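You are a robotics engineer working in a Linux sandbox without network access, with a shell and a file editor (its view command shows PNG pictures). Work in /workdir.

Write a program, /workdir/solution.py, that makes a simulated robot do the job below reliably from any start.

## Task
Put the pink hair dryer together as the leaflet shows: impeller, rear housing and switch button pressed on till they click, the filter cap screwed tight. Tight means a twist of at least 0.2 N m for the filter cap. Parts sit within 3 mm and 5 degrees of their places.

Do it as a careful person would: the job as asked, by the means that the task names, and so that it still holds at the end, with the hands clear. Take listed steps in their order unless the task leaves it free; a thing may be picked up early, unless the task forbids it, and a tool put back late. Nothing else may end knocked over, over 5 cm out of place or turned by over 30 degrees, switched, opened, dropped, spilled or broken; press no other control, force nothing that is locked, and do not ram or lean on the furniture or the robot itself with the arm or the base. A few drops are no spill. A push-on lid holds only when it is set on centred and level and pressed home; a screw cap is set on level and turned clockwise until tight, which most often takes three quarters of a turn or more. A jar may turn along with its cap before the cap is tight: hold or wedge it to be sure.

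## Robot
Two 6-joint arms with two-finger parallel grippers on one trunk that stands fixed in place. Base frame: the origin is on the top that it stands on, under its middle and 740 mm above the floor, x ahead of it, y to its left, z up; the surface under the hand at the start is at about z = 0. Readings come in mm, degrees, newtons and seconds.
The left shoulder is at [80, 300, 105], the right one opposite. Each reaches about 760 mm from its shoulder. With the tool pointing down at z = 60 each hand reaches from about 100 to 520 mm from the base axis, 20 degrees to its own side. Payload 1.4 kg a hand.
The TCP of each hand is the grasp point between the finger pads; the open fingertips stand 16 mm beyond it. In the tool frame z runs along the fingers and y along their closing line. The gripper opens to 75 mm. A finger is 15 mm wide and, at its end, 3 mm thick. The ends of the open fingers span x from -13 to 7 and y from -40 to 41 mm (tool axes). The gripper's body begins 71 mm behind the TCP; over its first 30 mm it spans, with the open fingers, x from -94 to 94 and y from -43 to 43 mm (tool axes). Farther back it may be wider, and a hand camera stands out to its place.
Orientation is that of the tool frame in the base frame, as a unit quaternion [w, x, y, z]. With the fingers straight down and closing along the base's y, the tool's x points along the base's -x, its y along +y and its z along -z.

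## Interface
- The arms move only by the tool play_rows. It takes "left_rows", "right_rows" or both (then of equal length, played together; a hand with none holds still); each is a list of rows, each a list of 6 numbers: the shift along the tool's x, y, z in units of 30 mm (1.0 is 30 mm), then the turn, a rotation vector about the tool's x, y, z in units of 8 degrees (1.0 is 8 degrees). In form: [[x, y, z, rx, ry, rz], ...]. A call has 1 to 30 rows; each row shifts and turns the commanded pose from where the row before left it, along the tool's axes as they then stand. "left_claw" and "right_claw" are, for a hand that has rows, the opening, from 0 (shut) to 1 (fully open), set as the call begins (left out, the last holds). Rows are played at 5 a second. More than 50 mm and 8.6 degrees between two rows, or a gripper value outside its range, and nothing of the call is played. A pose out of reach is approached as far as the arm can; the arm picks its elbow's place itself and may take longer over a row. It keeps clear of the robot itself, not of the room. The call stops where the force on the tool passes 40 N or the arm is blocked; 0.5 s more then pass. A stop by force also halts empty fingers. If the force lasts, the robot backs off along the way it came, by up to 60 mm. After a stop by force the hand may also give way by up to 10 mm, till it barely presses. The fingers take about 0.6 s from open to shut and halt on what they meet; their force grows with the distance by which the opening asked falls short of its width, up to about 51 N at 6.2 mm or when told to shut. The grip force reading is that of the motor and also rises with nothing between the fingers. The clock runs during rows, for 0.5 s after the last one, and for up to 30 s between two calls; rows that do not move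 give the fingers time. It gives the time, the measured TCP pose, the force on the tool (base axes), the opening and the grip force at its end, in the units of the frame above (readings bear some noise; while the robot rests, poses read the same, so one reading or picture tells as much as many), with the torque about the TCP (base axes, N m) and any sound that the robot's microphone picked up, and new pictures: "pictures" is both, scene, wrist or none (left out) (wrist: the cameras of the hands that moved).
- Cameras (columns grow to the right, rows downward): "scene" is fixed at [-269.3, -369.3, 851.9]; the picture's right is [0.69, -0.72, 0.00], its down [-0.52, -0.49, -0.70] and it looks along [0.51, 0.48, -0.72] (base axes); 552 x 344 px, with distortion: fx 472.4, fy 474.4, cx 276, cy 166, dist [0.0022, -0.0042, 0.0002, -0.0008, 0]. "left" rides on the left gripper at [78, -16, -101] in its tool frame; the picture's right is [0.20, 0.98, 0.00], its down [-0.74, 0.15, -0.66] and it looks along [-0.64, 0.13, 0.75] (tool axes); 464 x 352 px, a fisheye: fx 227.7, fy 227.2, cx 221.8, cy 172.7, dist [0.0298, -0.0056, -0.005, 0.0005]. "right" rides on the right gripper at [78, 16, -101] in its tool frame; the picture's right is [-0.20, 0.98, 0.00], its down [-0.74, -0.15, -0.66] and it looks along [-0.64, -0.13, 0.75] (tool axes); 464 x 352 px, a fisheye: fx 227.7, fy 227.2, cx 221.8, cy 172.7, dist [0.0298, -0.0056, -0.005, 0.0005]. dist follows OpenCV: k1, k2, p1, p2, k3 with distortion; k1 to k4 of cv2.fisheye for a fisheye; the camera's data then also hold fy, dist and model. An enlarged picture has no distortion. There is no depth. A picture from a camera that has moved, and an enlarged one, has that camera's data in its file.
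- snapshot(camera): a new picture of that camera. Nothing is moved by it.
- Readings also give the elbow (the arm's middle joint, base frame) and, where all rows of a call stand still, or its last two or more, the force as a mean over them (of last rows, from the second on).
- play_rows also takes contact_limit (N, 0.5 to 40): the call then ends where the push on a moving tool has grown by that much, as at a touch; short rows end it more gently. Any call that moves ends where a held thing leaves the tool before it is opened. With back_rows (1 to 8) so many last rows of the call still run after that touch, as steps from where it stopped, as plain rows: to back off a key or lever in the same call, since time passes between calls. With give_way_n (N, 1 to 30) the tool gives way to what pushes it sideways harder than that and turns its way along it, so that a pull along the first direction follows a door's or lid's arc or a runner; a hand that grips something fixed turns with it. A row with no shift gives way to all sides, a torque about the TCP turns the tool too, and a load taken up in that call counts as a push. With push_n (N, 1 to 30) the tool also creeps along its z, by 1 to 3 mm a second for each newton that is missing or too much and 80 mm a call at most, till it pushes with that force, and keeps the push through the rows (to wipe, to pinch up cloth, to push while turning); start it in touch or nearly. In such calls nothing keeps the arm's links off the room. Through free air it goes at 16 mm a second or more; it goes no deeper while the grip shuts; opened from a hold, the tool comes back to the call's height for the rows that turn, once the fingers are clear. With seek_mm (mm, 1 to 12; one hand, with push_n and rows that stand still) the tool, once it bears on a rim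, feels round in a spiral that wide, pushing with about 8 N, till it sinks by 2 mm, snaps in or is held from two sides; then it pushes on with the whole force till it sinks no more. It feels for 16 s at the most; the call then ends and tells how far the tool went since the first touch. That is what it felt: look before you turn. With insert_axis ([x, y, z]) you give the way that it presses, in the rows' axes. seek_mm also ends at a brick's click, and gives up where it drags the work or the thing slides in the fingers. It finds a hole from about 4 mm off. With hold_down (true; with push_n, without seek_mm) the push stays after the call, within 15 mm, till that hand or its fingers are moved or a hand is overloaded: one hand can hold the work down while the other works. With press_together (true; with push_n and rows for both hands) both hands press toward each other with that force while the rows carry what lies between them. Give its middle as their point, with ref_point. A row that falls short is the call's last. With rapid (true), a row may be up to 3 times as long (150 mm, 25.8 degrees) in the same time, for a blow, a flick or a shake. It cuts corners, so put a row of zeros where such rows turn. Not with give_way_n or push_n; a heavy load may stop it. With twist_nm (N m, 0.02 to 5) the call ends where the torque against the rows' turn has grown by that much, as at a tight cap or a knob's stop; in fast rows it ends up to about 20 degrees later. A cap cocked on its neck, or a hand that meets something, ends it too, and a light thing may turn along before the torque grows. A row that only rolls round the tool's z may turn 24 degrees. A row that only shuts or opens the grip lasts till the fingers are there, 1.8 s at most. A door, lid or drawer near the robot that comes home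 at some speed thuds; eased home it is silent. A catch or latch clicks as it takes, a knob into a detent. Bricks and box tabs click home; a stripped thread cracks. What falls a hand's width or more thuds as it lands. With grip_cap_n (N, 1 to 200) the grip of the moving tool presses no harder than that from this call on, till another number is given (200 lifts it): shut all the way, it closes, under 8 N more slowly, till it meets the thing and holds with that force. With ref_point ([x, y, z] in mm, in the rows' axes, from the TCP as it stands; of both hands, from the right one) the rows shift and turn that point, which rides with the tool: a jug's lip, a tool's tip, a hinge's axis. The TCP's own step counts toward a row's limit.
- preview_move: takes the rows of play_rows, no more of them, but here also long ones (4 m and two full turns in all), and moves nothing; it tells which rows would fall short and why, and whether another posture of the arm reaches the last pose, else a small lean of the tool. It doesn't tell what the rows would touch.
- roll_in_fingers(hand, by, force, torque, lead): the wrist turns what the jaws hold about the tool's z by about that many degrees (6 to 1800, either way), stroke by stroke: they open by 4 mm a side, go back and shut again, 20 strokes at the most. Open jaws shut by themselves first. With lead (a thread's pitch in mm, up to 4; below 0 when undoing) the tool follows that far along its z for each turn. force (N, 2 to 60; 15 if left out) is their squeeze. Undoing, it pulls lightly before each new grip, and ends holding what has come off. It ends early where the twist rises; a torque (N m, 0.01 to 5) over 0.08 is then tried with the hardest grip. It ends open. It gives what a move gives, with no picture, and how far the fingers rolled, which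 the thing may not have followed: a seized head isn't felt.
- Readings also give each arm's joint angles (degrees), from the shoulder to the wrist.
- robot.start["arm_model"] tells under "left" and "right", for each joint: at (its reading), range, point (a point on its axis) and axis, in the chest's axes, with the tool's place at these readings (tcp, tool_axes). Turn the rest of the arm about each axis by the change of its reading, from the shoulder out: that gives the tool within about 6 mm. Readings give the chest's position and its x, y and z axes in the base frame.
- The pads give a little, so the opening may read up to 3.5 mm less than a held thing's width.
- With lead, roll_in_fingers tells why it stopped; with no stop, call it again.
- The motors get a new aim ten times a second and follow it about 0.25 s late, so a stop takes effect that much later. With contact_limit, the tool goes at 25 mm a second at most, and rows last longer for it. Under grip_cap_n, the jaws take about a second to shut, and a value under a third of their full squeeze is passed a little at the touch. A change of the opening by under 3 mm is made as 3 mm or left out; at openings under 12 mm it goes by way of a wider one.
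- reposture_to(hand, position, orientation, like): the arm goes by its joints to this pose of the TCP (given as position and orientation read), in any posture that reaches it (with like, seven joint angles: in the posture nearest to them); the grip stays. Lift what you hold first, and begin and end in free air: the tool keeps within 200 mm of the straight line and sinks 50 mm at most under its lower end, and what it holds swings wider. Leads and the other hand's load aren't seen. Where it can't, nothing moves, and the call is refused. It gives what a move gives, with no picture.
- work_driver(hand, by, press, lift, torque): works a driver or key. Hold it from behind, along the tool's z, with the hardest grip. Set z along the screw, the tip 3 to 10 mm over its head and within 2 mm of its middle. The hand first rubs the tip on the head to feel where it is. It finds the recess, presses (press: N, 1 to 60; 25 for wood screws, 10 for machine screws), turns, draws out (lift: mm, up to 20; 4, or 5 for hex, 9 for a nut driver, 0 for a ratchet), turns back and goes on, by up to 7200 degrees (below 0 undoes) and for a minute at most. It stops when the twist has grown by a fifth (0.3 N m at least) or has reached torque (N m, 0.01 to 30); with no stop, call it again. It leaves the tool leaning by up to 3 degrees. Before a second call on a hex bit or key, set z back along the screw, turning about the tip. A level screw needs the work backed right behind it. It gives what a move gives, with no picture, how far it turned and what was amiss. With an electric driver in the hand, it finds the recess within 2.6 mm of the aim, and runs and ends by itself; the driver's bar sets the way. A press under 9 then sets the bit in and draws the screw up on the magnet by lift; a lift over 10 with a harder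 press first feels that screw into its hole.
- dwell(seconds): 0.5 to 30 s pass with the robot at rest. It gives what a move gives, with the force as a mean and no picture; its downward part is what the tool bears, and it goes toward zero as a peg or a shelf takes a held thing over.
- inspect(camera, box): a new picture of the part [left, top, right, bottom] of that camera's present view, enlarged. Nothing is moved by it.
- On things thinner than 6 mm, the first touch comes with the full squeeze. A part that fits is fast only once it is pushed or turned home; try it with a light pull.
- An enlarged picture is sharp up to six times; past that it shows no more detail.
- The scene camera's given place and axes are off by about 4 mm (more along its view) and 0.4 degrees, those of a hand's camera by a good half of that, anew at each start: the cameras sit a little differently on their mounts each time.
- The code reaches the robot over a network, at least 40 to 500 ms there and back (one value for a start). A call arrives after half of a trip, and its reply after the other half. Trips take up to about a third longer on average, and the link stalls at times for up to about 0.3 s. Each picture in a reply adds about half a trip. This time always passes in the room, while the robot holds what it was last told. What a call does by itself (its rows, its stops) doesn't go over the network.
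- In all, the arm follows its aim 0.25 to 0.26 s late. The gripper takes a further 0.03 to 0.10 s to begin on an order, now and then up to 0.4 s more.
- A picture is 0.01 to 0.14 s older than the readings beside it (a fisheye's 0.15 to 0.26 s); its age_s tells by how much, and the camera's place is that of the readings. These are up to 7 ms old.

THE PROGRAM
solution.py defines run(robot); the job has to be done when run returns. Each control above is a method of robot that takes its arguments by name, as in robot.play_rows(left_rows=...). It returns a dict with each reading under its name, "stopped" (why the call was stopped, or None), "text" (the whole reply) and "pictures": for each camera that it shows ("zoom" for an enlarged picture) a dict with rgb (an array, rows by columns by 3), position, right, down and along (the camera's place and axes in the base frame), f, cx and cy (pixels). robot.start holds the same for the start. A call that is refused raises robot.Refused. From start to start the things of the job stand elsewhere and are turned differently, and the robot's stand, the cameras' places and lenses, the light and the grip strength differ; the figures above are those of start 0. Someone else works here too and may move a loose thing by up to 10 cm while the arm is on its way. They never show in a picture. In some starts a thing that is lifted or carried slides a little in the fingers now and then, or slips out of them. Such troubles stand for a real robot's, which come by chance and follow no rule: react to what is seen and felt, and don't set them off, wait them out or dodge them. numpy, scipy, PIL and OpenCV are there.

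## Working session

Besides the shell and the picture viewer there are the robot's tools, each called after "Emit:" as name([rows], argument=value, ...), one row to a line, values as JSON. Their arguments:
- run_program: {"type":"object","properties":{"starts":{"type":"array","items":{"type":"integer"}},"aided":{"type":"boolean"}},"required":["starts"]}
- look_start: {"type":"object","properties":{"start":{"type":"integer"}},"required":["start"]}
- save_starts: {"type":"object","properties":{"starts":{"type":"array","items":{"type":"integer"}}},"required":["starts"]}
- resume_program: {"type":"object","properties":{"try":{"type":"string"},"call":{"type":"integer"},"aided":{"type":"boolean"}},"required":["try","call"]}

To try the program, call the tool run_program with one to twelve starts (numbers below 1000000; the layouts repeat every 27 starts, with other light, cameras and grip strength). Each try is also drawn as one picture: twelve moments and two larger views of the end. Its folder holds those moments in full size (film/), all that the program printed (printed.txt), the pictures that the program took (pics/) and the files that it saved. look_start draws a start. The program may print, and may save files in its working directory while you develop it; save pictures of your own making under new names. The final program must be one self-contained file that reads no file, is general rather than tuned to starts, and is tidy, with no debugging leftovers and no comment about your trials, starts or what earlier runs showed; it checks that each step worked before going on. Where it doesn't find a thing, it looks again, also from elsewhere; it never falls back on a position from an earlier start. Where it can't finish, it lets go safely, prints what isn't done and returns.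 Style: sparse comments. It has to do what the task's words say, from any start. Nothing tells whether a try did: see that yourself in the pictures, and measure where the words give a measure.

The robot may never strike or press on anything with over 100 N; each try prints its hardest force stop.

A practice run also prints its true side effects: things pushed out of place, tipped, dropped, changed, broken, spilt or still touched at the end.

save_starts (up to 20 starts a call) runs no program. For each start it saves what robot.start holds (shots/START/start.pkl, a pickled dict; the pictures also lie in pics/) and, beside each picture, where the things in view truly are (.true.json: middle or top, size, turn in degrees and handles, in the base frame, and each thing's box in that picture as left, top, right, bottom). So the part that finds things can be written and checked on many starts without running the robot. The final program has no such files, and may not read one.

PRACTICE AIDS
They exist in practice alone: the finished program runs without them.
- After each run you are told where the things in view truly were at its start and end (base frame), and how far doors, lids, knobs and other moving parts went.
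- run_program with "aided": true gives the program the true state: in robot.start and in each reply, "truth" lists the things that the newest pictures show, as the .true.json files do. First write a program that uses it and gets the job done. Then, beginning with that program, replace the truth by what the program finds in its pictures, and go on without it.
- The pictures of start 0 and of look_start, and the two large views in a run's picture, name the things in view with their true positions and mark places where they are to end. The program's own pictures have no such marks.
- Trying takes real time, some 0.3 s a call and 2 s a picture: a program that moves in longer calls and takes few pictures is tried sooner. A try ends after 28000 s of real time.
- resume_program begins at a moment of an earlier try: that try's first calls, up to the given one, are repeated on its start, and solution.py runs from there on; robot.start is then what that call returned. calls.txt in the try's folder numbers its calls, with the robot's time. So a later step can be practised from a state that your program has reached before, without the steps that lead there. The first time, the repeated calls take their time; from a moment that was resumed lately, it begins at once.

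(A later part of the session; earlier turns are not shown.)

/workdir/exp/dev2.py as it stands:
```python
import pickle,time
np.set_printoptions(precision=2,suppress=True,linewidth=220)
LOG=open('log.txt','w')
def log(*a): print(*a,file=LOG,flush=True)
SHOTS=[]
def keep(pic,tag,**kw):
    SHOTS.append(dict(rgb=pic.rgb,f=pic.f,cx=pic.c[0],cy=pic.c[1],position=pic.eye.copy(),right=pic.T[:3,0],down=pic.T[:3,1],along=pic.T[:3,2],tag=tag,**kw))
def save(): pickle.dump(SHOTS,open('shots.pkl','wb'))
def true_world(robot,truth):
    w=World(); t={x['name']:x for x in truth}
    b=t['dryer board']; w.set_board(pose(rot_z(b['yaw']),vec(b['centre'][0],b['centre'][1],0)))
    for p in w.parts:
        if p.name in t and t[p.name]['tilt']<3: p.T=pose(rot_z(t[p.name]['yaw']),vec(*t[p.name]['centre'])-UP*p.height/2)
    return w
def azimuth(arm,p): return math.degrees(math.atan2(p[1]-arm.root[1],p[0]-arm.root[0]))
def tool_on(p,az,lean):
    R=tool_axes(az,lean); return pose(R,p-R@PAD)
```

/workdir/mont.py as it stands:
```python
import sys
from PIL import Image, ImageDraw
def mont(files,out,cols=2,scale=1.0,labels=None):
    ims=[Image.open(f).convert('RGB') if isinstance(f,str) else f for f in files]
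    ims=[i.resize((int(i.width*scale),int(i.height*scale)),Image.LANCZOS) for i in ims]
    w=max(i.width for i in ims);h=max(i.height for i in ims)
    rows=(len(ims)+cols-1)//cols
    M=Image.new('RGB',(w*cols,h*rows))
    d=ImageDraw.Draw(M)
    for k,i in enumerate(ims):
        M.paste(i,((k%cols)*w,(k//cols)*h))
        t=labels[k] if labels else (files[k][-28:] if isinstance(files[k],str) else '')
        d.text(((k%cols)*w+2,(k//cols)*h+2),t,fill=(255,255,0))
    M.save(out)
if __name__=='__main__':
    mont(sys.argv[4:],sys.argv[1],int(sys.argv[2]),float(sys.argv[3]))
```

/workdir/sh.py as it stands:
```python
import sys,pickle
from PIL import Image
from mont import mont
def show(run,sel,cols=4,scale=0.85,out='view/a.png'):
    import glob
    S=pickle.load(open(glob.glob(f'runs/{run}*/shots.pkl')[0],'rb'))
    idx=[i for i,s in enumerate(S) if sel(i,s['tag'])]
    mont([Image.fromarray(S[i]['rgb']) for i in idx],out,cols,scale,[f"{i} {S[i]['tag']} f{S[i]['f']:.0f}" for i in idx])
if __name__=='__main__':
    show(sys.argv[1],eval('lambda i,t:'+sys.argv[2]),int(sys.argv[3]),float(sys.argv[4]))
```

```bash
cd /workdir && cut -c1-300 runs/013_start12/log.txt | sed "s/array//g; s/  */ /g; s/\.0,/,/g; s/'rear h', //; s/'filter', //; s/('dryer ', \[[^]]*\],/(/"; python sh.py 013 True 4 0.7
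```

```text
reg 0.5344230182718274
reg 0.5461342154791177
at hold [-0.1 0.64 -1.44] [ 3.8 -1.5 -0.8] {} [([344, -105, 124.0], -31, 0), ([344, -105, 162.0], -92, 0), ( -39, 0)]
hold 66.1 [ 3.27 -1.41 -0.15] [([344, -105, 124.0], -31, 0), ([344, -105, 162.0], -92, 0), ( -39, 0)]
braced [([344, -105, 124.0], -31, 0), ([344, -105, 162.0], -92, 0), ( -39, 0)]
above [-0.7 1.01 30.38] {}
at cap [ 0.22 0.09 -0.06] [0.7 1.1 1.6] {} 
gap 5.822652298888435
grip 58.5 [1.13 1.55 0.31] [([344, -105, 124.0], -31, 0), ([344, -105, 162.0], -91, 0), ( -39, 0)]
turn 0 0 twist 0.11 lag [ 0.12 -0.05 0.69] F [2.26 1.62 1.99] o [ 0.63 -0.6 0.14] [-0.02, -0.05, -0.12] w 58.5 {} [([344, -105, 124.0], -31, 0), ([344, -105, 162.0], -97, 0), ( -39, 0)] rel 294.0
turn 0 1 twist 0.09 lag [ 0.07 -0.02 0.49] F [-1.29 -1.6 -0.33] o [ 0.88 -0.79 -0.07] [-0.01, -0.01, -0.09] w 58.5 {} [([344, -105, 124.0], -31, 0), ([344, -105, 162.0], -103, 0), ( -39, 0)] rel 288.0
turn 0 2 twist 0.11 lag [-0.04 0.12 -0.06] F [-1.03 -2.62 -0.1 ] o [ 0.88 -0.52 0.46] [-0.03, -0.04, -0.08] w 58.5 {} [([344, -105, 124.0], -31, 0), ([344, -105, 162.0], -110, 0), ( -39, 0)] rel 281.0
turn 0 3 twist 0.11 lag [-0.1 0.12 0.04] F [-0.94 -2.63 0.06] o [0.29 0.05 0.38] [-0.13, 0.07, -0.09] w 58.5 {} [([344, -105, 124.0], -31, 0), ([344, -105, 162.0], -116, 0), ( -39, 0)] rel 275.0
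turn 0 4 twist 0.1 lag [-0.01 0.15 0.16] F [-1.31 -2.27 0.02] o [ 1.02 -0.04 -0.12] [-0.02, 0.02, -0.1] w 58.5 {} [([344, -105, 124.0], -31, 0), ([344, -105, 162.0], -121, 0), ( -39, 0)] rel 270.0
eased [-0.9 -1. 0.4] 0.03 [([344, -105, 124.0], -31, 0), ([344, -105, 162.0], -122, 0), ( -39, 0)]
open {} [([344, -105, 124.0], -31, 0), ([344, -105, 162.0], -121, 0), ( -39, 0)]
at cap [ 0.16 -0.14 -1. ] [0.6 0.6 0.3] {} 
gap 5.964506528809296
grip 58.7 [1.15 1.65 0.69] [([344, -105, 124.0], -31, 0), ([344, -105, 162.0], -121, 0), ( -39, 0)]
turn 1 0 twist 0.09 lag [0.34 0.02 0.38] F [1.72 1.12 2.27] o [ 1.37 -0.03 0.36] [-0.02, -0.01, -0.05] w 58.7 {} [([344, -105, 124.0], -31, 0), ([344, -106, 162.0], -127, 0), ( -39, 0)] rel 264.0
turn 1 1 twist 0.14 lag [ 0.36 -0.05 -0.08] F [-0.69 -2.34 -0.21] o [-0.53 0.7 -0.15] [-0.05, -0.16, -0.06] w 58.7 {} [([344, -105, 124.0], -31, 0), ([344, -106, 162.0], -134, 0), ( -39, 0)] rel 257.0
turn 1 2 twist 0.13 lag [0.38 0.03 0.12] F [-1.19 -2.51 0.1 ] o [-0.04 1.18 -0.02] [-0.01, -0.14, -0.01] w 58.7 {} [([344, -105, 124.0], -31, 0), ([344, -106, 162.0], -139, 0), ( -39, 0)] rel 252.0
turn 1 3 twist 0.15 lag [0.26 0.23 0.39] F [-1.55 -2.68 -0.02] o [ 0.51 1.55 -0.29] [-0.03, -0.08, -0.13] w 58.7 {} [([344, -105, 124.0], -31, 0), ([344, -105, 162.0], -145, 0), ( -39, 0)] rel 246.0
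turn 1 4 twist 0.21 lag [0.16 0.14 0.51] F [-0.71 -2.97 0.02] o [ 0.12 1.52 -0.32] [-0.07, -0.23, -0.16] w 58.7 {} [([344, -105, 124.0], -31, 0), ([344, -105, 162.0], -151, 0), ( -39, 0)] rel 240.0
eased [ 0.1 -0.6 -0.4] 0.08 [([344, -105, 124.0], -31, 0), ([344, -105, 162.0], -151, 0), ( -39, 0)]
open {} [([344, -105, 124.0], -31, 0), ([344, -105, 162.0], -151, 0), ( -39, 0)]
at cap [0.84 0.45 0.04] [-1.2 0.1 -0.7] {} 
gap 5.24314730148477
grip 58.1 [-1.58 -0.19 -0.18] [([344, -105, 124.0], -31, 0), ([344, -105, 162.0], -151, 0), ( -39, 0)]
turn 2 0 twist 0.21 lag [0.07 0.05 1.06] F [2.25 0.12 1.96] o [-0.22 1.52 -0.26] [-0.04, -0.21, -0.19] w 58.1 {} [([344, -105, 124.0], -31, 0), ([344, -105, 162.0], -156, 0), ( -39, 0)] rel 235.0
turn 2 1 twist 0.36 lag [-0.09 0.16 1.22] F [-0.17 -3.35 0.33] o [ 0.02 2.14 -0.39] [-0.08, -0.22, -0.25] w 58.1 {} [([344, -105, 124.0], -31, 0), ([344, -105, 162.0], -162, 0), ( -39, 0)] rel 229.0
turn 2 2 twist 0.43 lag [ 0.01 -0.02 1.62] F [ 0.22 -3.37 -0.14] o [-0.35 1.19 0.03] [-0.09, -0.24, -0.35] w 58.1 {} [([344, -105, 124.0], -31, 0), ([344, -105, 161.0], -167, 0), ( -39, 0)] rel 224.0
turn 2 3 twist 0.71 lag [-0.09 -0.08 2.62] F [ 0.26 -4.66 0.16] o [ 0.13 3.02 -0.14] [-0.1, -0.33, -0.46] w 58.1 {} [([344, -105, 124.0], -31, 0), ([344, -105, 161.0], -172, 0), ( -39, 0)] rel 219.0
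turn 2 4 twist 1.07 lag [-1.15 -0.35 5.41] F [ 0.73 -4.36 -0.23] o [ 0.62 1.8 -0.09] [-0.01, -0.13, -0.77] w 58.3 {} [([344, -102, 125.0], -34, 1), ([343, -101, 162.0], -175, 1), ( -39, 1)] rel 219.0
eased [2. 0.1 0.1] 0.31 [([344, -102, 125.0], -34, 1), ([343, -101, 162.0], -175, 1), ( -39, 1)]
open {} [([344, -103, 125.0], -34, 1), ([344, -102, 162.0], -174, 1), ( -39, 1)]
let go {} [([344, -104, 124.0], -34, 0), ([344, -104, 161.0], -174, 0), ( -39, 0)]
end [([344, -104, 124.0], -34, 0), ([344, -104, 161.0], -174, 0), ( -39, 0)]
```

```bash
cd /workdir && ls && cat build.sh && wc -l src/*.py exp/*.py && cat src/a_base.py
```

```text
__pycache__
build.sh
cal.pkl
cal2.pkl
calib.py
exp
lib.py
mont.py
old
pics
poses.pkl
runs
sh.py
shots
solution.py
src
start0
t12.py
t13.py
t3.py
t5.py
t6.py
view
#!/bin/bash
# build.sh            -> the real program;  build.sh exp/eN.py [more] -> an experiment
cd /workdir
if [ $# -eq 0 ]; then cat src/*.py > solution.py; else cat src/[a-y]*.py exp/dev2.py "$@" > solution.py; fi
python -m py_compile solution.py && wc -l solution.py
  145 src/a_base.py
  300 src/b_vision.py
  115 src/c_models.py
   87 src/d_world.py
  310 src/e_arm.py
   57 exp/dev.py
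   17 exp/dev2.py
   40 exp/e1.py
   21 exp/e2.py
   30 exp/e3.py
   35 exp/e4.py
   33 exp/e5.py
  119 exp/e6.py
   62 exp/e7.py
   31 exp/e8.py
   40 exp/e9.py
 1442 total
import math
import numpy as np
import cv2
from scipy.spatial import ConvexHull
from scipy.spatial.distance import cdist
from scipy.spatial.transform import Rotation

UP = np.array([0.0, 0.0, 1.0])


def vec(*a):
    return np.array(a, float)


def norm(v):
    return math.sqrt(float(np.dot(v, v)))


def unit(v):
    return np.asarray(v, float) / (norm(v) + 1e-12)


def cross(a, b):
    return np.array([a[1] * b[2] - a[2] * b[1], a[2] * b[0] - a[0] * b[2], a[0] * b[1] - a[1] * b[0]])


def rot(v):
    return cv2.Rodrigues(np.asarray(v, float))[0]


def rotvec(R):
    return Rotation.from_matrix(R).as_rotvec()


def angle(a, b):
    return math.degrees(math.atan2(norm(cross(a, b)), float(np.dot(a, b))))


def swing(a, b):
    """The shortest turn that takes direction a to direction b."""
    c = cross(a, b)
    return rot(unit(c) * math.atan2(norm(c), float(np.dot(a, b))))


def pose(R=None, p=None):
    T = np.eye(4)
    if R is not None:
        T[:3, :3] = R
    if p is not None:
        T[:3, 3] = p
    return T


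def inv(T):
    return pose(T[:3, :3].T, -T[:3, :3].T @ T[:3, 3])


def apply(T, p):
    return np.asarray(p) @ T[:3, :3].T + T[:3, 3]


def shifted(T, d):
    return pose(T[:3, :3], T[:3, 3] + d)


def gap(A, B):
    """Distance (mm) and angle (degrees) between two poses."""
    c = (np.trace(A[:3, :3].T @ B[:3, :3]) - 1) / 2
    return norm(A[:3, 3] - B[:3, 3]), math.degrees(math.acos(min(1.0, max(-1.0, c))))


def blend(A, B, s):
    R = A[:3, :3] @ rot(s * rotvec(A[:3, :3].T @ B[:3, :3]))
    return pose(R, A[:3, 3] + s * (B[:3, 3] - A[:3, 3]))


def tool_axes(azimuth, lean):
    """Fingers down, closing across the azimuth, their tips swung toward it by lean (degrees)."""
    return rot(UP * math.radians(azimuth)) @ rot(vec(0, math.radians(180 - lean), 0))


# ---------------------------------------------------------------- arm kinematics

LIMITS = np.array([[-148, 173], [-88, 118], [2, 175], [-88, 88], [2, 178], [-118, 118]], float)
UPPER, FORE, FORE_BEND = 264.0, math.hypot(245.0, 60.0), math.degrees(math.atan2(60.0, 245.0))
WRIST, HAND, CRANK = 74.0, 166.3, 44.0


def rot_y(deg):
    c, s = math.cos(math.radians(deg)), math.sin(math.radians(deg))
    return np.array([[c, 0, s], [0, 1, 0], [-s, 0, c]])


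def rot_z(deg):
    c, s = math.cos(math.radians(deg)), math.sin(math.radians(deg))
    return np.array([[c, -s, 0], [s, c, 0], [0, 0, 1]])


def forward(sign, q):
    """Tool pose, joint points and joint axes of the left (+1) or right (-1) arm."""
    base = vec(60, 300 * sign, 105)
    R1 = rot_z(-sign * q[0])
    shoulder = base + 20 * R1[:, 0]
    R2 = R1 @ rot_y(q[1])
    elbow = shoulder + UPPER * R2[:, 2]
    R3 = R2 @ rot_y(q[2] - 90)
    wrist = elbow + R3 @ vec(245, 0, 60)
    R4 = R3 @ rot_y(q[3])
    knuckle = wrist + WRIST * R4[:, 0]
    R5 = R4 @ rot_z(sign * (q[4] - 90))
    R6 = R5 @ rot_y(90) @ rot_z(-sign * q[5])
    T = pose(R6, knuckle + R6 @ vec(CRANK, 0, HAND))
    n = R1[:, 1]
    return T, np.array([base, shoulder, elbow, wrist, knuckle, knuckle]), np.array(
        [-sign * UP, n, n, n, sign * R4[:, 2], -sign * R6[:, 2]])


def inverse(sign, T):
    """Joint angles for a tool pose (elbow up), or None where the links are too short."""
    R = T[:3, :3]
    d = T[:3, 3] - R @ vec(CRANK, 0, HAND) - vec(60, 300 * sign, 105)
    az = math.degrees(math.atan2(d[1], d[0]))
    R1 = rot_z(az)
    z = R1.T @ R[:, 2]
    pitch = math.degrees(math.atan2(-z[2], z[0]))
    pitch += 360 * (pitch < -90)
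    yaw = math.degrees(math.asin(min(1.0, max(-1.0, z[1]))))
    r = math.hypot(d[0], d[1]) - 20 - WRIST * math.cos(math.radians(pitch))
    h = d[2] + WRIST * math.sin(math.radians(pitch))
    c = (r * r + h * h - UPPER ** 2 - FORE ** 2) / (2 * UPPER * FORE)
    if abs(c) > 1:
        return None
    bend = math.acos(c)
    q2 = math.degrees(math.atan2(r, h) - math.atan2(FORE * math.sin(bend), UPPER + FORE * c))
    q3 = math.degrees(bend) + FORE_BEND
    M = (R1 @ rot_y(pitch) @ rot_z(yaw) @ rot_y(90)).T @ R
    return vec(-sign * az, q2, q3, pitch - q2 - q3 + 90, 90 + sign * yaw,
               -sign * math.degrees(math.atan2(M[1, 0], M[0, 0])))


def slack(q):
    """How far (degrees) the joints are from their ends and from a stretched elbow."""
    if q is None:
        return -99.0
    return float(min((q - LIMITS[:, 0]).min(), (LIMITS[:, 1] - q).min(), q[2] - FORE_BEND - 12))
```

```bash
cd /workdir && cat src/b_vision.py
```

```text
# ---------------------------------------------------------------- fitting shapes to pictures

class Picture:
    """An undistorted picture; T is the camera's pose as far as it is known."""

    def __init__(self, data):
        self.rgb = np.ascontiguousarray(data["rgb"], np.uint8)
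        self.h, self.w = self.rgb.shape[:2]
        self.f, self.c = float(data["f"]), vec(data["cx"], data["cy"])
        U, _, V = np.linalg.svd(np.array([data["right"], data["down"], data["along"]]).T)
        self.read = pose(U @ V, data["position"])
        self.T = self.read.copy()
        self.blockers = []
        self._smooth = {}

    @property
    def eye(self):
        return self.T[:3, 3]

    def project(self, P):
        X = (np.atleast_2d(P) - self.T[:3, 3]) @ self.T[:3, :3]
        return self.c + self.f * X[:, :2] / np.maximum(X[:, 2:], 1e-3), X

    def ray(self, uv):
        uv = np.atleast_2d(uv)
        return np.c_[(uv - self.c) / self.f, np.ones(len(uv))] @ self.T[:3, :3].T

    def on_level(self, uv, z):
        d = self.ray(uv)
        return self.eye + d * ((z - self.eye[2]) / np.minimum(d[:, 2], -1e-6))[:, None]

    def inside(self, uv, margin=0):
        return (uv.min(1) >= margin) & (uv[:, 0] <= self.w - 1 - margin) & (uv[:, 1] <= self.h - 1 - margin)

    def tones(self, sigma):
        """Log brightness and two log colour ratios, so that shade counts for little."""
        if sigma not in self._smooth:
            g = np.log(cv2.GaussianBlur(self.rgb.astype(np.float32), (0, 0), sigma) + 18)
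            r, gr, b = g[..., 0], g[..., 1], g[..., 2]
            self._smooth[sigma] = np.dstack([(r + gr + b) / 3, 1.5 * (r - gr), 1.2 * (b - (r + gr) / 2)])
        return self._smooth[sigma]


def lookup(image, uv):
    uv = np.asarray(uv, np.float32)
    flat = uv.reshape(len(uv), -1, 2)
    out = cv2.remap(image, flat[..., 0], flat[..., 1], cv2.INTER_LINEAR, borderMode=cv2.BORDER_REPLICATE)
    return out.reshape(uv.shape[:-1] + image.shape[2:])


class Hull:
    """A convex block given by its corners."""

    def __init__(self, corners):
        self.corners = np.array(corners, float)
        self.planes = np.unique(ConvexHull(self.corners).equations.round(5), axis=0)

    def entry(self, P, D):
        """Where the lines P + t D enter and leave the block."""
        a = P @ self.planes[:, :3].T + self.planes[:, 3]
        b = D @ self.planes[:, :3].T
        t = -a / np.where(np.abs(b) < 1e-9, 1e-9, b)
        return np.where(b < -1e-9, t, -1e9).max(1), np.where(b >= -1e-9, t, 1e9).min(1)

    def distance(self, P):
        return (P @ self.planes[:, :3].T + self.planes[:, 3]).max(-1)


def box(x0, x1, y0, y1, z0, z1):
    return Hull([(x, y, z) for x in (x0, x1) for y in (y0, y1) for z in (z0, z1)])


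class Shape:
    """Outlines (r, z, weight of the ring there, weight of the flank that follows) turned about z,
    with straight edges (from, to, weight) and blocks that hide what lies behind them."""

    def __init__(self, outlines=(), lines=(), blocks=()):
        self.rings = [v[:3] for o in outlines for v in o if v[2] > 0]
        self.cones = np.array([(*a[:2], *b[:2], a[3]) for o in outlines for a, b in zip(o, o[1:])]).reshape(-1, 5)
        self.lines = [(vec(*a), vec(*b), w) for a, b, w in lines]
        self.blocks = list(blocks)

    def hits(self, P, D):
        """For each line P + t D, all t at which it meets a surface (nan for none)."""
        out = [np.full((len(P), 1), np.nan)]
        if len(self.cones):
            r0, z0, r1, z1 = self.cones[:, :4].T
            flat = np.abs(z1 - z0) < 1e-3
            k = (r1 - r0) / np.where(flat, 1, z1 - z0)
            pp, pd, dd = ((u[:, :2] * v[:, :2]).sum(1)[:, None] for u, v in ((P, P), (P, D), (D, D)))
            pz, dz = P[:, 2:], np.where(np.abs(D[:, 2:]) < 1e-9, 1e-9, D[:, 2:])
            r = r0 + k * (pz - z0)
            a, b, c = dd - (k * dz) ** 2, pd - r * k * dz, pp - r * r
            with np.errstate(invalid="ignore", divide="ignore"):
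                root = np.sqrt(b * b - a * c)
                for t in ((-b - root) / a, (-b + root) / a):
                    z = pz + t * dz
                    out.append(np.where(~flat & ((z - z0) * (z - z1) <= 0), t, np.nan))
                t = (z0 - pz) / dz
                r = np.sqrt(np.maximum(pp + 2 * t * pd + t * t * dd, 0))
                out.append(np.where(flat & ((r - r0) * (r - r1) <= 0), t, np.nan))
        for block in self.blocks:
            a, b = block.entry(P, D)
            out += [np.where(a < b, t, np.nan)[:, None] for t in (a, b)]
        return np.hstack(out)

    def hides(self, P, eye, skin=0.8):
        D = eye - P
        far = np.linalg.norm(D, axis=1, keepdims=True)
        t = self.hits(P, D / far)
        return ((t > skin) & (t < far)).any(1)

    def edges(self, eye, step):
        """Points, tangents, weights and edge numbers of all edges seen from eye, hidden ones too."""
        parts = []
        for r, z, w in self.rings:
            n = int(min(120, max(14, 2 * math.pi * r / step)))
            a = (np.arange(n) + 0.5) * 2 * math.pi / n
            c, s = np.cos(a), np.sin(a)
            parts.append((np.c_[r * c, r * s, np.full(n, z)], np.c_[-s, c, 0 * c], w))
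        lines = list(self.lines)
        rho, az = math.hypot(eye[0], eye[1]), math.atan2(eye[1], eye[0])
        for r0, z0, r1, z1, w in self.cones:
            if w > 0:
                c = (r0 + (r1 - r0) * (eye[2] - z0) / (z1 - z0)) / max(rho, 1e-6)
                for side in (-1, 1) if abs(c) < 0.97 else ():
                    u = vec(math.cos(az + side * math.acos(c)), math.sin(az + side * math.acos(c)), 0)
                    lines.append(((r0 + 0.03) * u + z0 * UP, (r1 + 0.03) * u + z1 * UP, w))
        for a, b, w in lines:
            n = int(min(70, max(2, norm(b - a) / step)))
            parts.append((a + np.outer((np.arange(n) + 0.5) / n, b - a), np.tile(unit(b - a), (n, 1)), w))
        return (np.vstack([p[0] for p in parts]), np.vstack([p[1] for p in parts]),
                np.concatenate([np.full(len(p[0]), float(p[2])) for p in parts]),
                np.concatenate([np.full(len(p[0]), i) for i, p in enumerate(parts)]))


def unblocked(P, eye, blockers):
    ok = np.ones(len(P), bool)
    for shape, T in blockers:
        Ti = inv(T)
        ok &= ~shape.hides(apply(Ti, P), apply(Ti, eye))
    return ok


class Trace:
    """The visible edges of some placed shapes in a picture, and how they move with a small
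    shift and turn about a pivot."""

    def __init__(self, pic, placed, pivot, spacing=7.0):
        cols = []
        for k, (shape, T) in enumerate(placed):
            eye = apply(inv(T), pic.eye)
            depth = max(60.0, float((T[:3, 3] - pic.eye) @ pic.T[:3, 2]))
            P, D, w, ids = shape.edges(eye, spacing * depth / pic.f)
            cols.append((apply(T, P), D @ T[:3, :3].T, w, ids + 1000 * k))
        P, D, w, ids = (np.concatenate(c) for c in zip(*cols))
        uv, X = pic.project(P)
        ok = pic.inside(uv, 3) & (X[:, 2] > 20)
        own = np.ones(len(P), bool)
        own[ok] = unblocked(P[ok], pic.eye, placed)
        self.possible = float(w[own].sum())
        ok &= own
        ok[ok] = unblocked(P[ok], pic.eye, pic.blockers)
        self.pic, self.index = pic, np.flatnonzero(ok)
        self.P, self.uv, self.w, self.ids, X = P[ok], uv[ok], w[ok], ids[ok], X[ok]
        d = D[ok] @ pic.T[:3, :3]
        t = d[:, :2] - X[:, :2] * d[:, 2:] / X[:, 2:]
        length = np.linalg.norm(t, axis=1, keepdims=True)
        self.t = t / (length + 1e-9)
        self.w = self.w * np.minimum(1, length[:, 0] + 0.1)
        self.n = np.c_[-self.t[:, 1], self.t[:, 0]]
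        g = np.c_[self.n, -(self.n * X[:, :2]).sum(1) / X[:, 2]] * (pic.f / X[:, 2:])
        self.g = g @ pic.T[:3, :3].T
        self.J = np.c_[self.g, np.cross(self.P - pivot, self.g)]

    def scan(self, reach, stride=1.0):
        """Edge strength (0 to 1) across each point, at self.s pixels from it."""
        sigma = 0.9 if stride < 1.5 else 1.6 if stride < 3 else 2.8
        m = int(math.ceil(reach / stride)) + 2
        s = np.arange(-m, m + 1) * stride
        side = np.arange(-2, 3) * 1.5
        uv = self.uv[:, None, None] + s[None, :, None, None] * self.n[:, None, None]
        uv = uv + side[None, None, :, None] * self.t[:, None, None]
        v = lookup(self.pic.tones(sigma), uv)
        self.across = v.mean(2)
        g = np.linalg.norm(self.across[:, 2:] - self.across[:, :-2], axis=2) / (2 * stride)
        along = np.linalg.norm(v[:, 1:-1, 3:].mean(2) - v[:, 1:-1, :2].mean(2), axis=2) / 4.5
        g = np.maximum(g - 0.5 * along, 0) * (sigma + 0.6)
        a, b, c = g[:, :-2], g[:, 1:-1], g[:, 2:]
        peak = (b > a) & (b >= c)
        self.s = s[2:-2]
        self.at = self.s + stride * np.where(peak, 0.5 * (a - c) / np.minimum(a - 2 * b + c, -1e-9), 0)
        self.strength = np.where(peak, b * b / (b * b + 0.03 ** 2) * (0.75 + 0.25 * np.minimum(b / 0.25, 1)), 0)
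        self.stride = stride
        return self

    def match(self, shift, sigma):
        """The likeliest edge for each point once it has moved by shift: its place and its worth."""
        p = self.strength * np.exp(-0.5 * ((self.at - shift[:, None]) / sigma) ** 2)
        k = p.argmax(1)
        rows = np.arange(len(k))
        return self.at[rows, k], p[rows, k]

    def table(self, sigma):
        """The worth of each place across each point."""
        m = int(math.ceil(2 * sigma / self.stride))
        padded = np.pad(self.strength, ((0, 0), (m, m)))
        n = self.strength.shape[1]
        return np.max([padded[:, m + k:m + k + n] * math.exp(-0.5 * (k * self.stride / sigma) ** 2)
                       for k in range(-m, m + 1)], axis=0).astype(np.float32)


def twist(d, pivot):
    R = rot(d[3:])
    return pose(R, pivot + d[:3] - R @ pivot)


def untwist(M, pivot):
    return np.r_[apply(M, pivot) - pivot, rotvec(M[:3, :3])]


def spread(shift, turn, axes=None):
    """Covariance of a shift (mm) and a turn (degrees), given along the columns of axes."""
    C = np.diag(np.r_[np.broadcast_to(shift, 3), np.radians(np.broadcast_to(turn, 3))] ** 2.0)
    if axes is None:
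        return C
    B = np.kron(np.eye(2), axes)
    return B @ C @ B.T


class Fit:
    """Moves placed shapes, all as one, onto the edges of some pictures.
    M is the motion found, score the share of their edges that the pictures bear out."""

    DRAWS = np.random.default_rng(0).normal(size=(1500, 6))

    def __init__(self, pics, placed, pivot, prior, search=True, spacing=7.0):
        self.pics, self.placed, self.pivot, self.spacing = pics, placed, np.array(pivot, float), spacing
        self.prior, self.M = prior, np.eye(4)
        self.score = self.seen = self.count = 0.0
        self.H = np.zeros((6, 6))
        if search:
            self.search()
        for sigmas in ((4, 3, 2.2), (2.2, 1.6, 1.2), (1.2, 1.0)):
            self.polish(sigmas)

    def traces(self, spacing):
        placed = [(s, self.M @ T) for s, T in self.placed]
        out = [Trace(p, placed, apply(self.M, self.pivot), spacing) for p in self.pics]
        self.possible = sum(t.possible for t in out)
        return [t for t in out if len(t.w) > 3]

    def search(self):
        root = np.linalg.cholesky(self.prior)
        for scale in (1.0, 0.5, 0.25):
            traces = self.traces(self.spacing * 1.5)
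            if not traces:
                return
            wide = max(np.percentile(np.linalg.norm(t.J @ root, axis=1), 80) for t in traces) * scale
            if wide < 1.5:
                return
            reach = min(3 * wide + 3, 110)
            for t in traces:
                t.scan(reach, max(1.0, reach / 30))
            here = np.linalg.solve(root, untwist(self.M, self.pivot))
            best, size = np.zeros((1, 6)), 1.3 * scale
            for blur in (0.3, 0.17, 0.1):
                z = (best[:, None] + size * self.DRAWS.reshape(len(best), -1, 6)).reshape(-1, 6)
                z[:len(best)] = best
                worth = -0.004 * ((z + here) ** 2).sum(1)
                total = sum(t.w.sum() for t in traces)
                for t in traces:
                    tab = t.table(max(1.2, blur * min(wide, 30)))
                    k = np.rint(((z @ root.T) @ t.J.T - t.s[0]) / t.stride).astype(int)
                    ok = (k >= 0) & (k < tab.shape[1])
                    worth += (tab[np.arange(len(t.w)), np.clip(k, 0, tab.shape[1] - 1)] * ok) @ t.w / total
                best, size = z[np.argsort(-worth)[:15]], size * 0.35
            self.M = twist(root @ best[0], apply(self.M, self.pivot)) @ self.M

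    def polish(self, sigmas):
        self.last = traces = [t.scan(3 * sigmas[0] + 2) for t in self.traces(self.spacing)]
        if not traces:
            self.score = self.seen = self.count = 0.0
            return
        here, stiff, d = untwist(self.M, self.pivot), np.linalg.inv(self.prior), np.zeros(6)
        for sigma in np.repeat(sigmas, 2):
            H, b = np.zeros((6, 6)), np.zeros(6)
            for t in traces:
                t.found, t.worth = t.match(t.J @ d, sigma)
                w = t.w * t.worth / (0.15 + t.worth) * np.sqrt(t.worth) / (1.5 * sigma) ** 2
                H += t.J.T @ (t.J * w[:, None])
                b += t.J.T @ (w * t.found)
            d = np.linalg.solve(H + stiff, b - stiff @ here)
        self.H = H
        self.M = twist(d, apply(self.M, self.pivot)) @ self.M
        self.count = sum(t.w.sum() for t in traces)
        self.score = sum(t.w @ t.worth for t in traces) / self.count
        self.seen = self.count / max(self.possible, 1e-6)
```

```bash
cd /workdir && cat src/c_models.py src/d_world.py
```

```text
# ---------------------------------------------------------------- the things of the job

BOARD_TOP, BOARD_HALF = 14.0, vec(275, 165)
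BODY_ON_BOARD = pose(None, vec(-40, -15, BOARD_TOP))
LEAFLET_ON_BOARD = pose(None, vec(-6, 265, 0))
STEM_ON_BODY = pose(None, vec(85.5, 0, 0))


def board_shape():
    c = [BOARD_HALF * s for s in ((-1, -1), (1, -1), (1, 1), (-1, 1))]
    return Shape(lines=[((*c[i], BOARD_TOP), (*c[i - 1], BOARD_TOP), 1) for i in range(4)],
                 blocks=[box(-275, 275, -165, 165, 0, BOARD_TOP)])


def body_shape():
    cradle = [(37.8, 0, 0.5, 1), (37.8, 11.5, 1, 0), (27.4, 11.5, 0, 0)]
    barrel = [(27.4, 11.5, 0, 0.5), (32.2, 38, 0, 0.5), (34.5, 50.4, 0, 1), (34.5, 73, 1, 0), (30, 73, 0.5, 1),
              (30, 82, 1, 0), (25.85, 82, 1, 0), (25.85, 14, 0, 0)]
    handle = [((40, y, z), (143, y, z), 0.4) for y in (-14.5, 14.5) for z in (36.5, 58.3)]
    return Shape([cradle, barrel], handle, [box(30, 149.5, -14.4, 14.4, 36.6, 58.2), box(104, 126, -24, 24, 0, 36)])


def heater_shape():
    lines = []
    for R in map(rot_z, (0, 90, 180, 270)):
        for y in (-1, 1):
            lines += [(R @ vec(8, y, 43), R @ vec(22, y, 43), 0.5), (R @ vec(22, y, 0), R @ vec(22, y, 43), 0.5)]
    return Shape([[(8, 43, 0.7, 1.5), (8, 57, 1.5, 0), (0, 57, 0, 0)]], lines,
                 [box(-22, 22, -1, 1, 0, 43), box(-1, 1, -22, 22, 0, 43)])


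def impeller_shape():
    outline = [(9, 71.7, 10.5), (23.3, 81.9, 10.6), (25.5, 73.4, 9.3), (25.7, 61.6, 6.5), (25.3, 51.4, 4),
               (22.3, 43.7, 2.7), (16.5, 38.3, 0.6), (9, 41.6, 2.8)]
    lines, blades = [], []
    for k in range(7):
        v = np.array([rot_z(k * 360 / 7 + a) @ vec(r, 0, z) for r, a, z in outline])
        lines += [(a, b, 0.6) for a, b in zip(v, v[1:])]
        blades.append(Hull(v.mean(0) + 0.88 * (v - v.mean(0))))
    hub = [(0, 0, 0, 0), (9, 0, 0, 0), (9, 11, 0, 1.5), (9, 20.5, 1, 0), (7.5, 22, 1, 0), (0, 22, 0, 0)]
    return Shape([hub], lines, blades)


class Part:
    """A part in its own frame: z along its axis, from its underside.
    tubes (outer r, inner r, from z, to z) fill its room; it is gripped at the height grip, where it is
    width wide. On its way home its underside passes the height mouth and ends at seat (body frame)."""

    def __init__(self, name, shape, tubes, grip, width, squeeze, mouth, seat, fold=0):
        self.name, self.shape, self.tubes, self.fold = name, shape, tubes, fold
        self.grip, self.width, self.squeeze, self.mouth, self.seat = grip, width, squeeze, mouth, seat
        self.radius, self.height = max(t[0] for t in tubes), max(t[3] for t in tubes)
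        self.T, self.state = None, "loose"

    @property
    def middle(self):
        return apply(self.T, UP * self.height / 2)


def make_parts():
    liner = Shape([[(23, 0, 0, 0), (25.5, 0, 1, 1), (25.5, 60, 1, 0), (23, 60, 1, 0), (23, 0, 0, 0)]])
    motor = Shape([[(21, 0, 0, 0), (25.5, 0, 1, 1), (25.5, 11.3, 1, 0), (21, 11.3, 1, 0), (21, 0, 0, 0)],
                   [(0, 0, 0, 0), (12, 0, 0, 1), (12, 34.4, 1, 0), (10.5, 36, 1, 0), (2, 36, 0, 1), (2, 46, 1, 0),
                    (0, 46, 0, 0)]])
    housing = Shape([[(30.3, 0, 0, 0), (34.5, 0, 1, 1), (34.5, 16.5, 0, 1), (31.7, 51.8, 1, 1), (27.7, 62, 0, 0),
                      (26, 62, 1, 1), (26, 76, 1, 0), (22, 76, 1, 0), (22, 66, 0, 0), (0, 66, 0, 0)]])
    lint = Shape([[(0, 0, 0, 0), (20.3, 0, 0, 0), (21.1, 1, 1, 1), (21.1, 15.3, 1, 0), (20.3, 16, 0, 0), (0, 16, 0, 0)]])
    cap = Shape([[(26.3, 0, 0, 0), (29.8, 0, 1, 1), (29.8, 20, 1, 0), (26.3, 20, 1, 0), (0, 20, 0, 0)]])
    button = Shape([[(0, 0, 0, 0), (9, 0, 1, 1), (9, 14, 1, 1), (7, 16, 1, 0), (0, 16, 0, 0)]])
    return [Part("mica liner", liner, [(25.5, 23, 0, 60)], 54, 51, 25, 82, 12),
            Part("heater core", heater_shape(), [(22, 0, 0, 43), (8, 0, 43, 57)], 54, 16, 30, 82, 12, 4),
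            Part("dryer motor", motor, [(25.5, 0, 0, 11.3), (12, 0, 11.3, 36), (2, 0, 36, 46)], 27, 24, 40, 82, 72),
            Part("dryer impeller", impeller_shape(), [(25.5, 0, 0, 11), (9, 0, 11, 22)], 22, 18, 50, 118, 108, 7),
            Part("rear housing", housing, [(34.5, 0, 0, 52), (31, 0, 52, 62), (26, 0, 62, 76)], 73, 52, 50, 82, 72),
            Part("lint filter", lint, [(21, 0, 0, 16)], 17, 42, 5, 148, 137),
            Part("filter cap", cap, [(30, 0, 0, 20)], 14, 60, 25, 148, 136),
            Part("switch button", button, [(9, 0, 0, 16)], 13, 18, 50, 68, 60)]


BOARD, BODY = board_shape(), body_shape()
STEM = Shape([[(3, 59.6, 1, 2), (3, 67.3, 1, 0), (2.3, 68, 1, 0), (0, 68, 0, 0)]])
LEAFLET = Shape(blocks=[Hull([(x, y, z) for x in (-222, 222) for y, z in ((-97, 0), (57, 267), (97, 0))])])
BODY_TUBES = [(38, 0, 0, 12), (34.5, 25.8, 12, 73), (30, 25.8, 73, 82)]
BODY_BLOCKS = [box(30, 150, -15, 15, 36, 60), box(103, 127, -25, 25, 0, 46)]

FINGER = [(16, -5, 0, 3), (8, -13, 0, 4.5), (0, -21, 0, 6), (-14, -34, 0.5, 9), (-28, -47, 2, 15),
          (-45, -72, 3.5, 23), (-60, -100, 4.5, 30)]
PAD = vec(-1, 0, 10)


def finger_corners(width, side, sections):
    """FINGER's sections are (z, x of the slanted edge, inner y, outer y); the straight edge is at x = 7."""
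    return [(x, side * (width / 2 + y), z) for z, x0, y0, y1 in sections for x in (x0, 7) for y in (y0, y1)]


def hand_shape(width):
    blocks = [box(-100, 6, -43, 43, -87, -63)]
    for side in (-1, 1):
        blocks += [Hull(finger_corners(width, side, FINGER[:4])), Hull(finger_corners(width, side, FINGER[3:]))]
    return Shape(blocks=blocks)


def hand_balls(width, sign):
    """Balls (x, y, z, r in the tool frame) that cover the hand."""
    balls = []
    for side in (-1, 1):
        for z, x0, y0, y1 in FINGER:
            r = 0.05 * (16 - z)
            balls += [(x, side * (width / 2 + y), z, r) for x in np.linspace(x0, 7, 3 if z > -20 else 5) for y in (y0, y1)]
    balls += [(x, y, -76, 17) for x in (-92, -60, -30, -2) for y in (-36, 0, 36)]
    balls += [(-44, 0, z, 37) for z in (-110, -145, -180)]
    balls += [(86, -18 * sign, -112, 24), (52, -12 * sign, -120, 18), (18, 0, -124, 18)]
    return np.array(balls, float)


# ---------------------------------------------------------------- what is where

class Obstacles:
    """Signed distance to tubes (pose, outer r, inner r, from z, to z), convex blocks and balls."""

    def __init__(self, tubes, blocks, balls):
        self.axis = np.array([t[0][:3, 2] for t in tubes])
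        self.centre = np.array([apply(t[0], UP * (t[3] + t[4]) / 2) for t in tubes])
        self.outer, self.inner, self.half = np.array([(t[1], t[2] or -99, (t[4] - t[3]) / 2) for t in tubes]).T
        self.blocks = [(block, inv(T)) for block, T in blocks]
        self.balls = balls

    def clearance(self, balls):
        P, r = balls[:, :3], balls[:, 3]
        d = P[:, None] - self.centre
        t = (d * self.axis).sum(2)
        rho = np.sqrt(np.maximum((d * d).sum(2) - t * t, 0))
        a, b = np.abs(t) - self.half, np.maximum(rho - self.outer, self.inner - rho)
        room = (np.hypot(np.maximum(a, 0), np.maximum(b, 0)) + np.minimum(np.maximum(a, b), 0)).min(1)
        room = np.minimum(room, P[:, 2])
        for block, T in self.blocks:
            room = np.minimum(room, block.distance(apply(T, P)))
        if len(self.balls):
            room = np.minimum(room, (cdist(P, self.balls[:, :3]) - self.balls[:, 3]).min(1))
        return float((room - r).min())


def moved_balls(T, balls):
    return np.c_[apply(T, balls[:, :3]), balls[:, 3]]


def part_balls(part):
    a = np.arange(10) * math.pi / 5
    return np.array([(r * math.cos(b), r * math.sin(b), z, 0) for r, _, z0, z1 in part.tubes for z in (z0, z1) for b in a])


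class World:
    POST = [(np.eye(4), 56, 0, 0, 60), (pose(rot_y(-16.7), vec(0, 0, 60)), 36, 0, 0, 560),
            (pose(None, vec(-100, 0, 600)), 200, 0, 0, 300)]

    def __init__(self):
        self.parts = make_parts()
        self.board = self.body = self.leaflet = None
        self.arms = []

    def set_board(self, T):
        self.board, self.body, self.leaflet = T, T @ BODY_ON_BOARD, T @ LEAFLET_ON_BOARD

    def part(self, name):
        return next(p for p in self.parts if p.name == name)

    def home(self, part, height=None):
        """The pose of a part at its place, or on the way there with its underside at this height."""
        T = self.body @ STEM_ON_BODY if part.name == "switch button" else self.body
        return shifted(T, UP * (part.seat if height is None else height))

    def dryer(self):
        return [(BODY, self.body), (STEM, self.body @ STEM_ON_BODY)] + [
            (p.shape, p.T) for p in self.parts if p.state == "home"]

    def landmarks(self):
        return [(BOARD, self.board)] + self.dryer()

    def blockers(self):
        """All that may hide something in a picture."""
        if self.board is None:
            return []
        return self.landmarks() + [(LEAFLET, self.leaflet)] + [
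            (p.shape, p.T) for p in self.parts if p.T is not None and p.state != "home"]

    def obstacles(self, arm=None, skip=()):
        tubes, blocks = list(self.POST), []
        if self.board is not None:
            tubes += [(self.body, *t) for t in BODY_TUBES] + [(self.body @ STEM_ON_BODY, 3, 0, 59, 68)]
            blocks = [(BOARD.blocks[0], self.board), (LEAFLET.blocks[0], self.leaflet)]
            blocks += [(b, self.body) for b in BODY_BLOCKS]
        for p in self.parts:
            if p.T is not None and p.state != "held" and p not in skip:
                tubes += [(p.T, *t) for t in p.tubes]
        others = [a.balls(a.q, coarse=True) for a in self.arms if arm is not None and a is not arm]
        return Obstacles(tubes, blocks, np.vstack(others) if others else [])

    def level(self, p):
        """Height of the surface under a point."""
        return BOARD_TOP if (np.abs(apply(inv(self.board), p)[:2]) < BOARD_HALF).all() else 0.0
```

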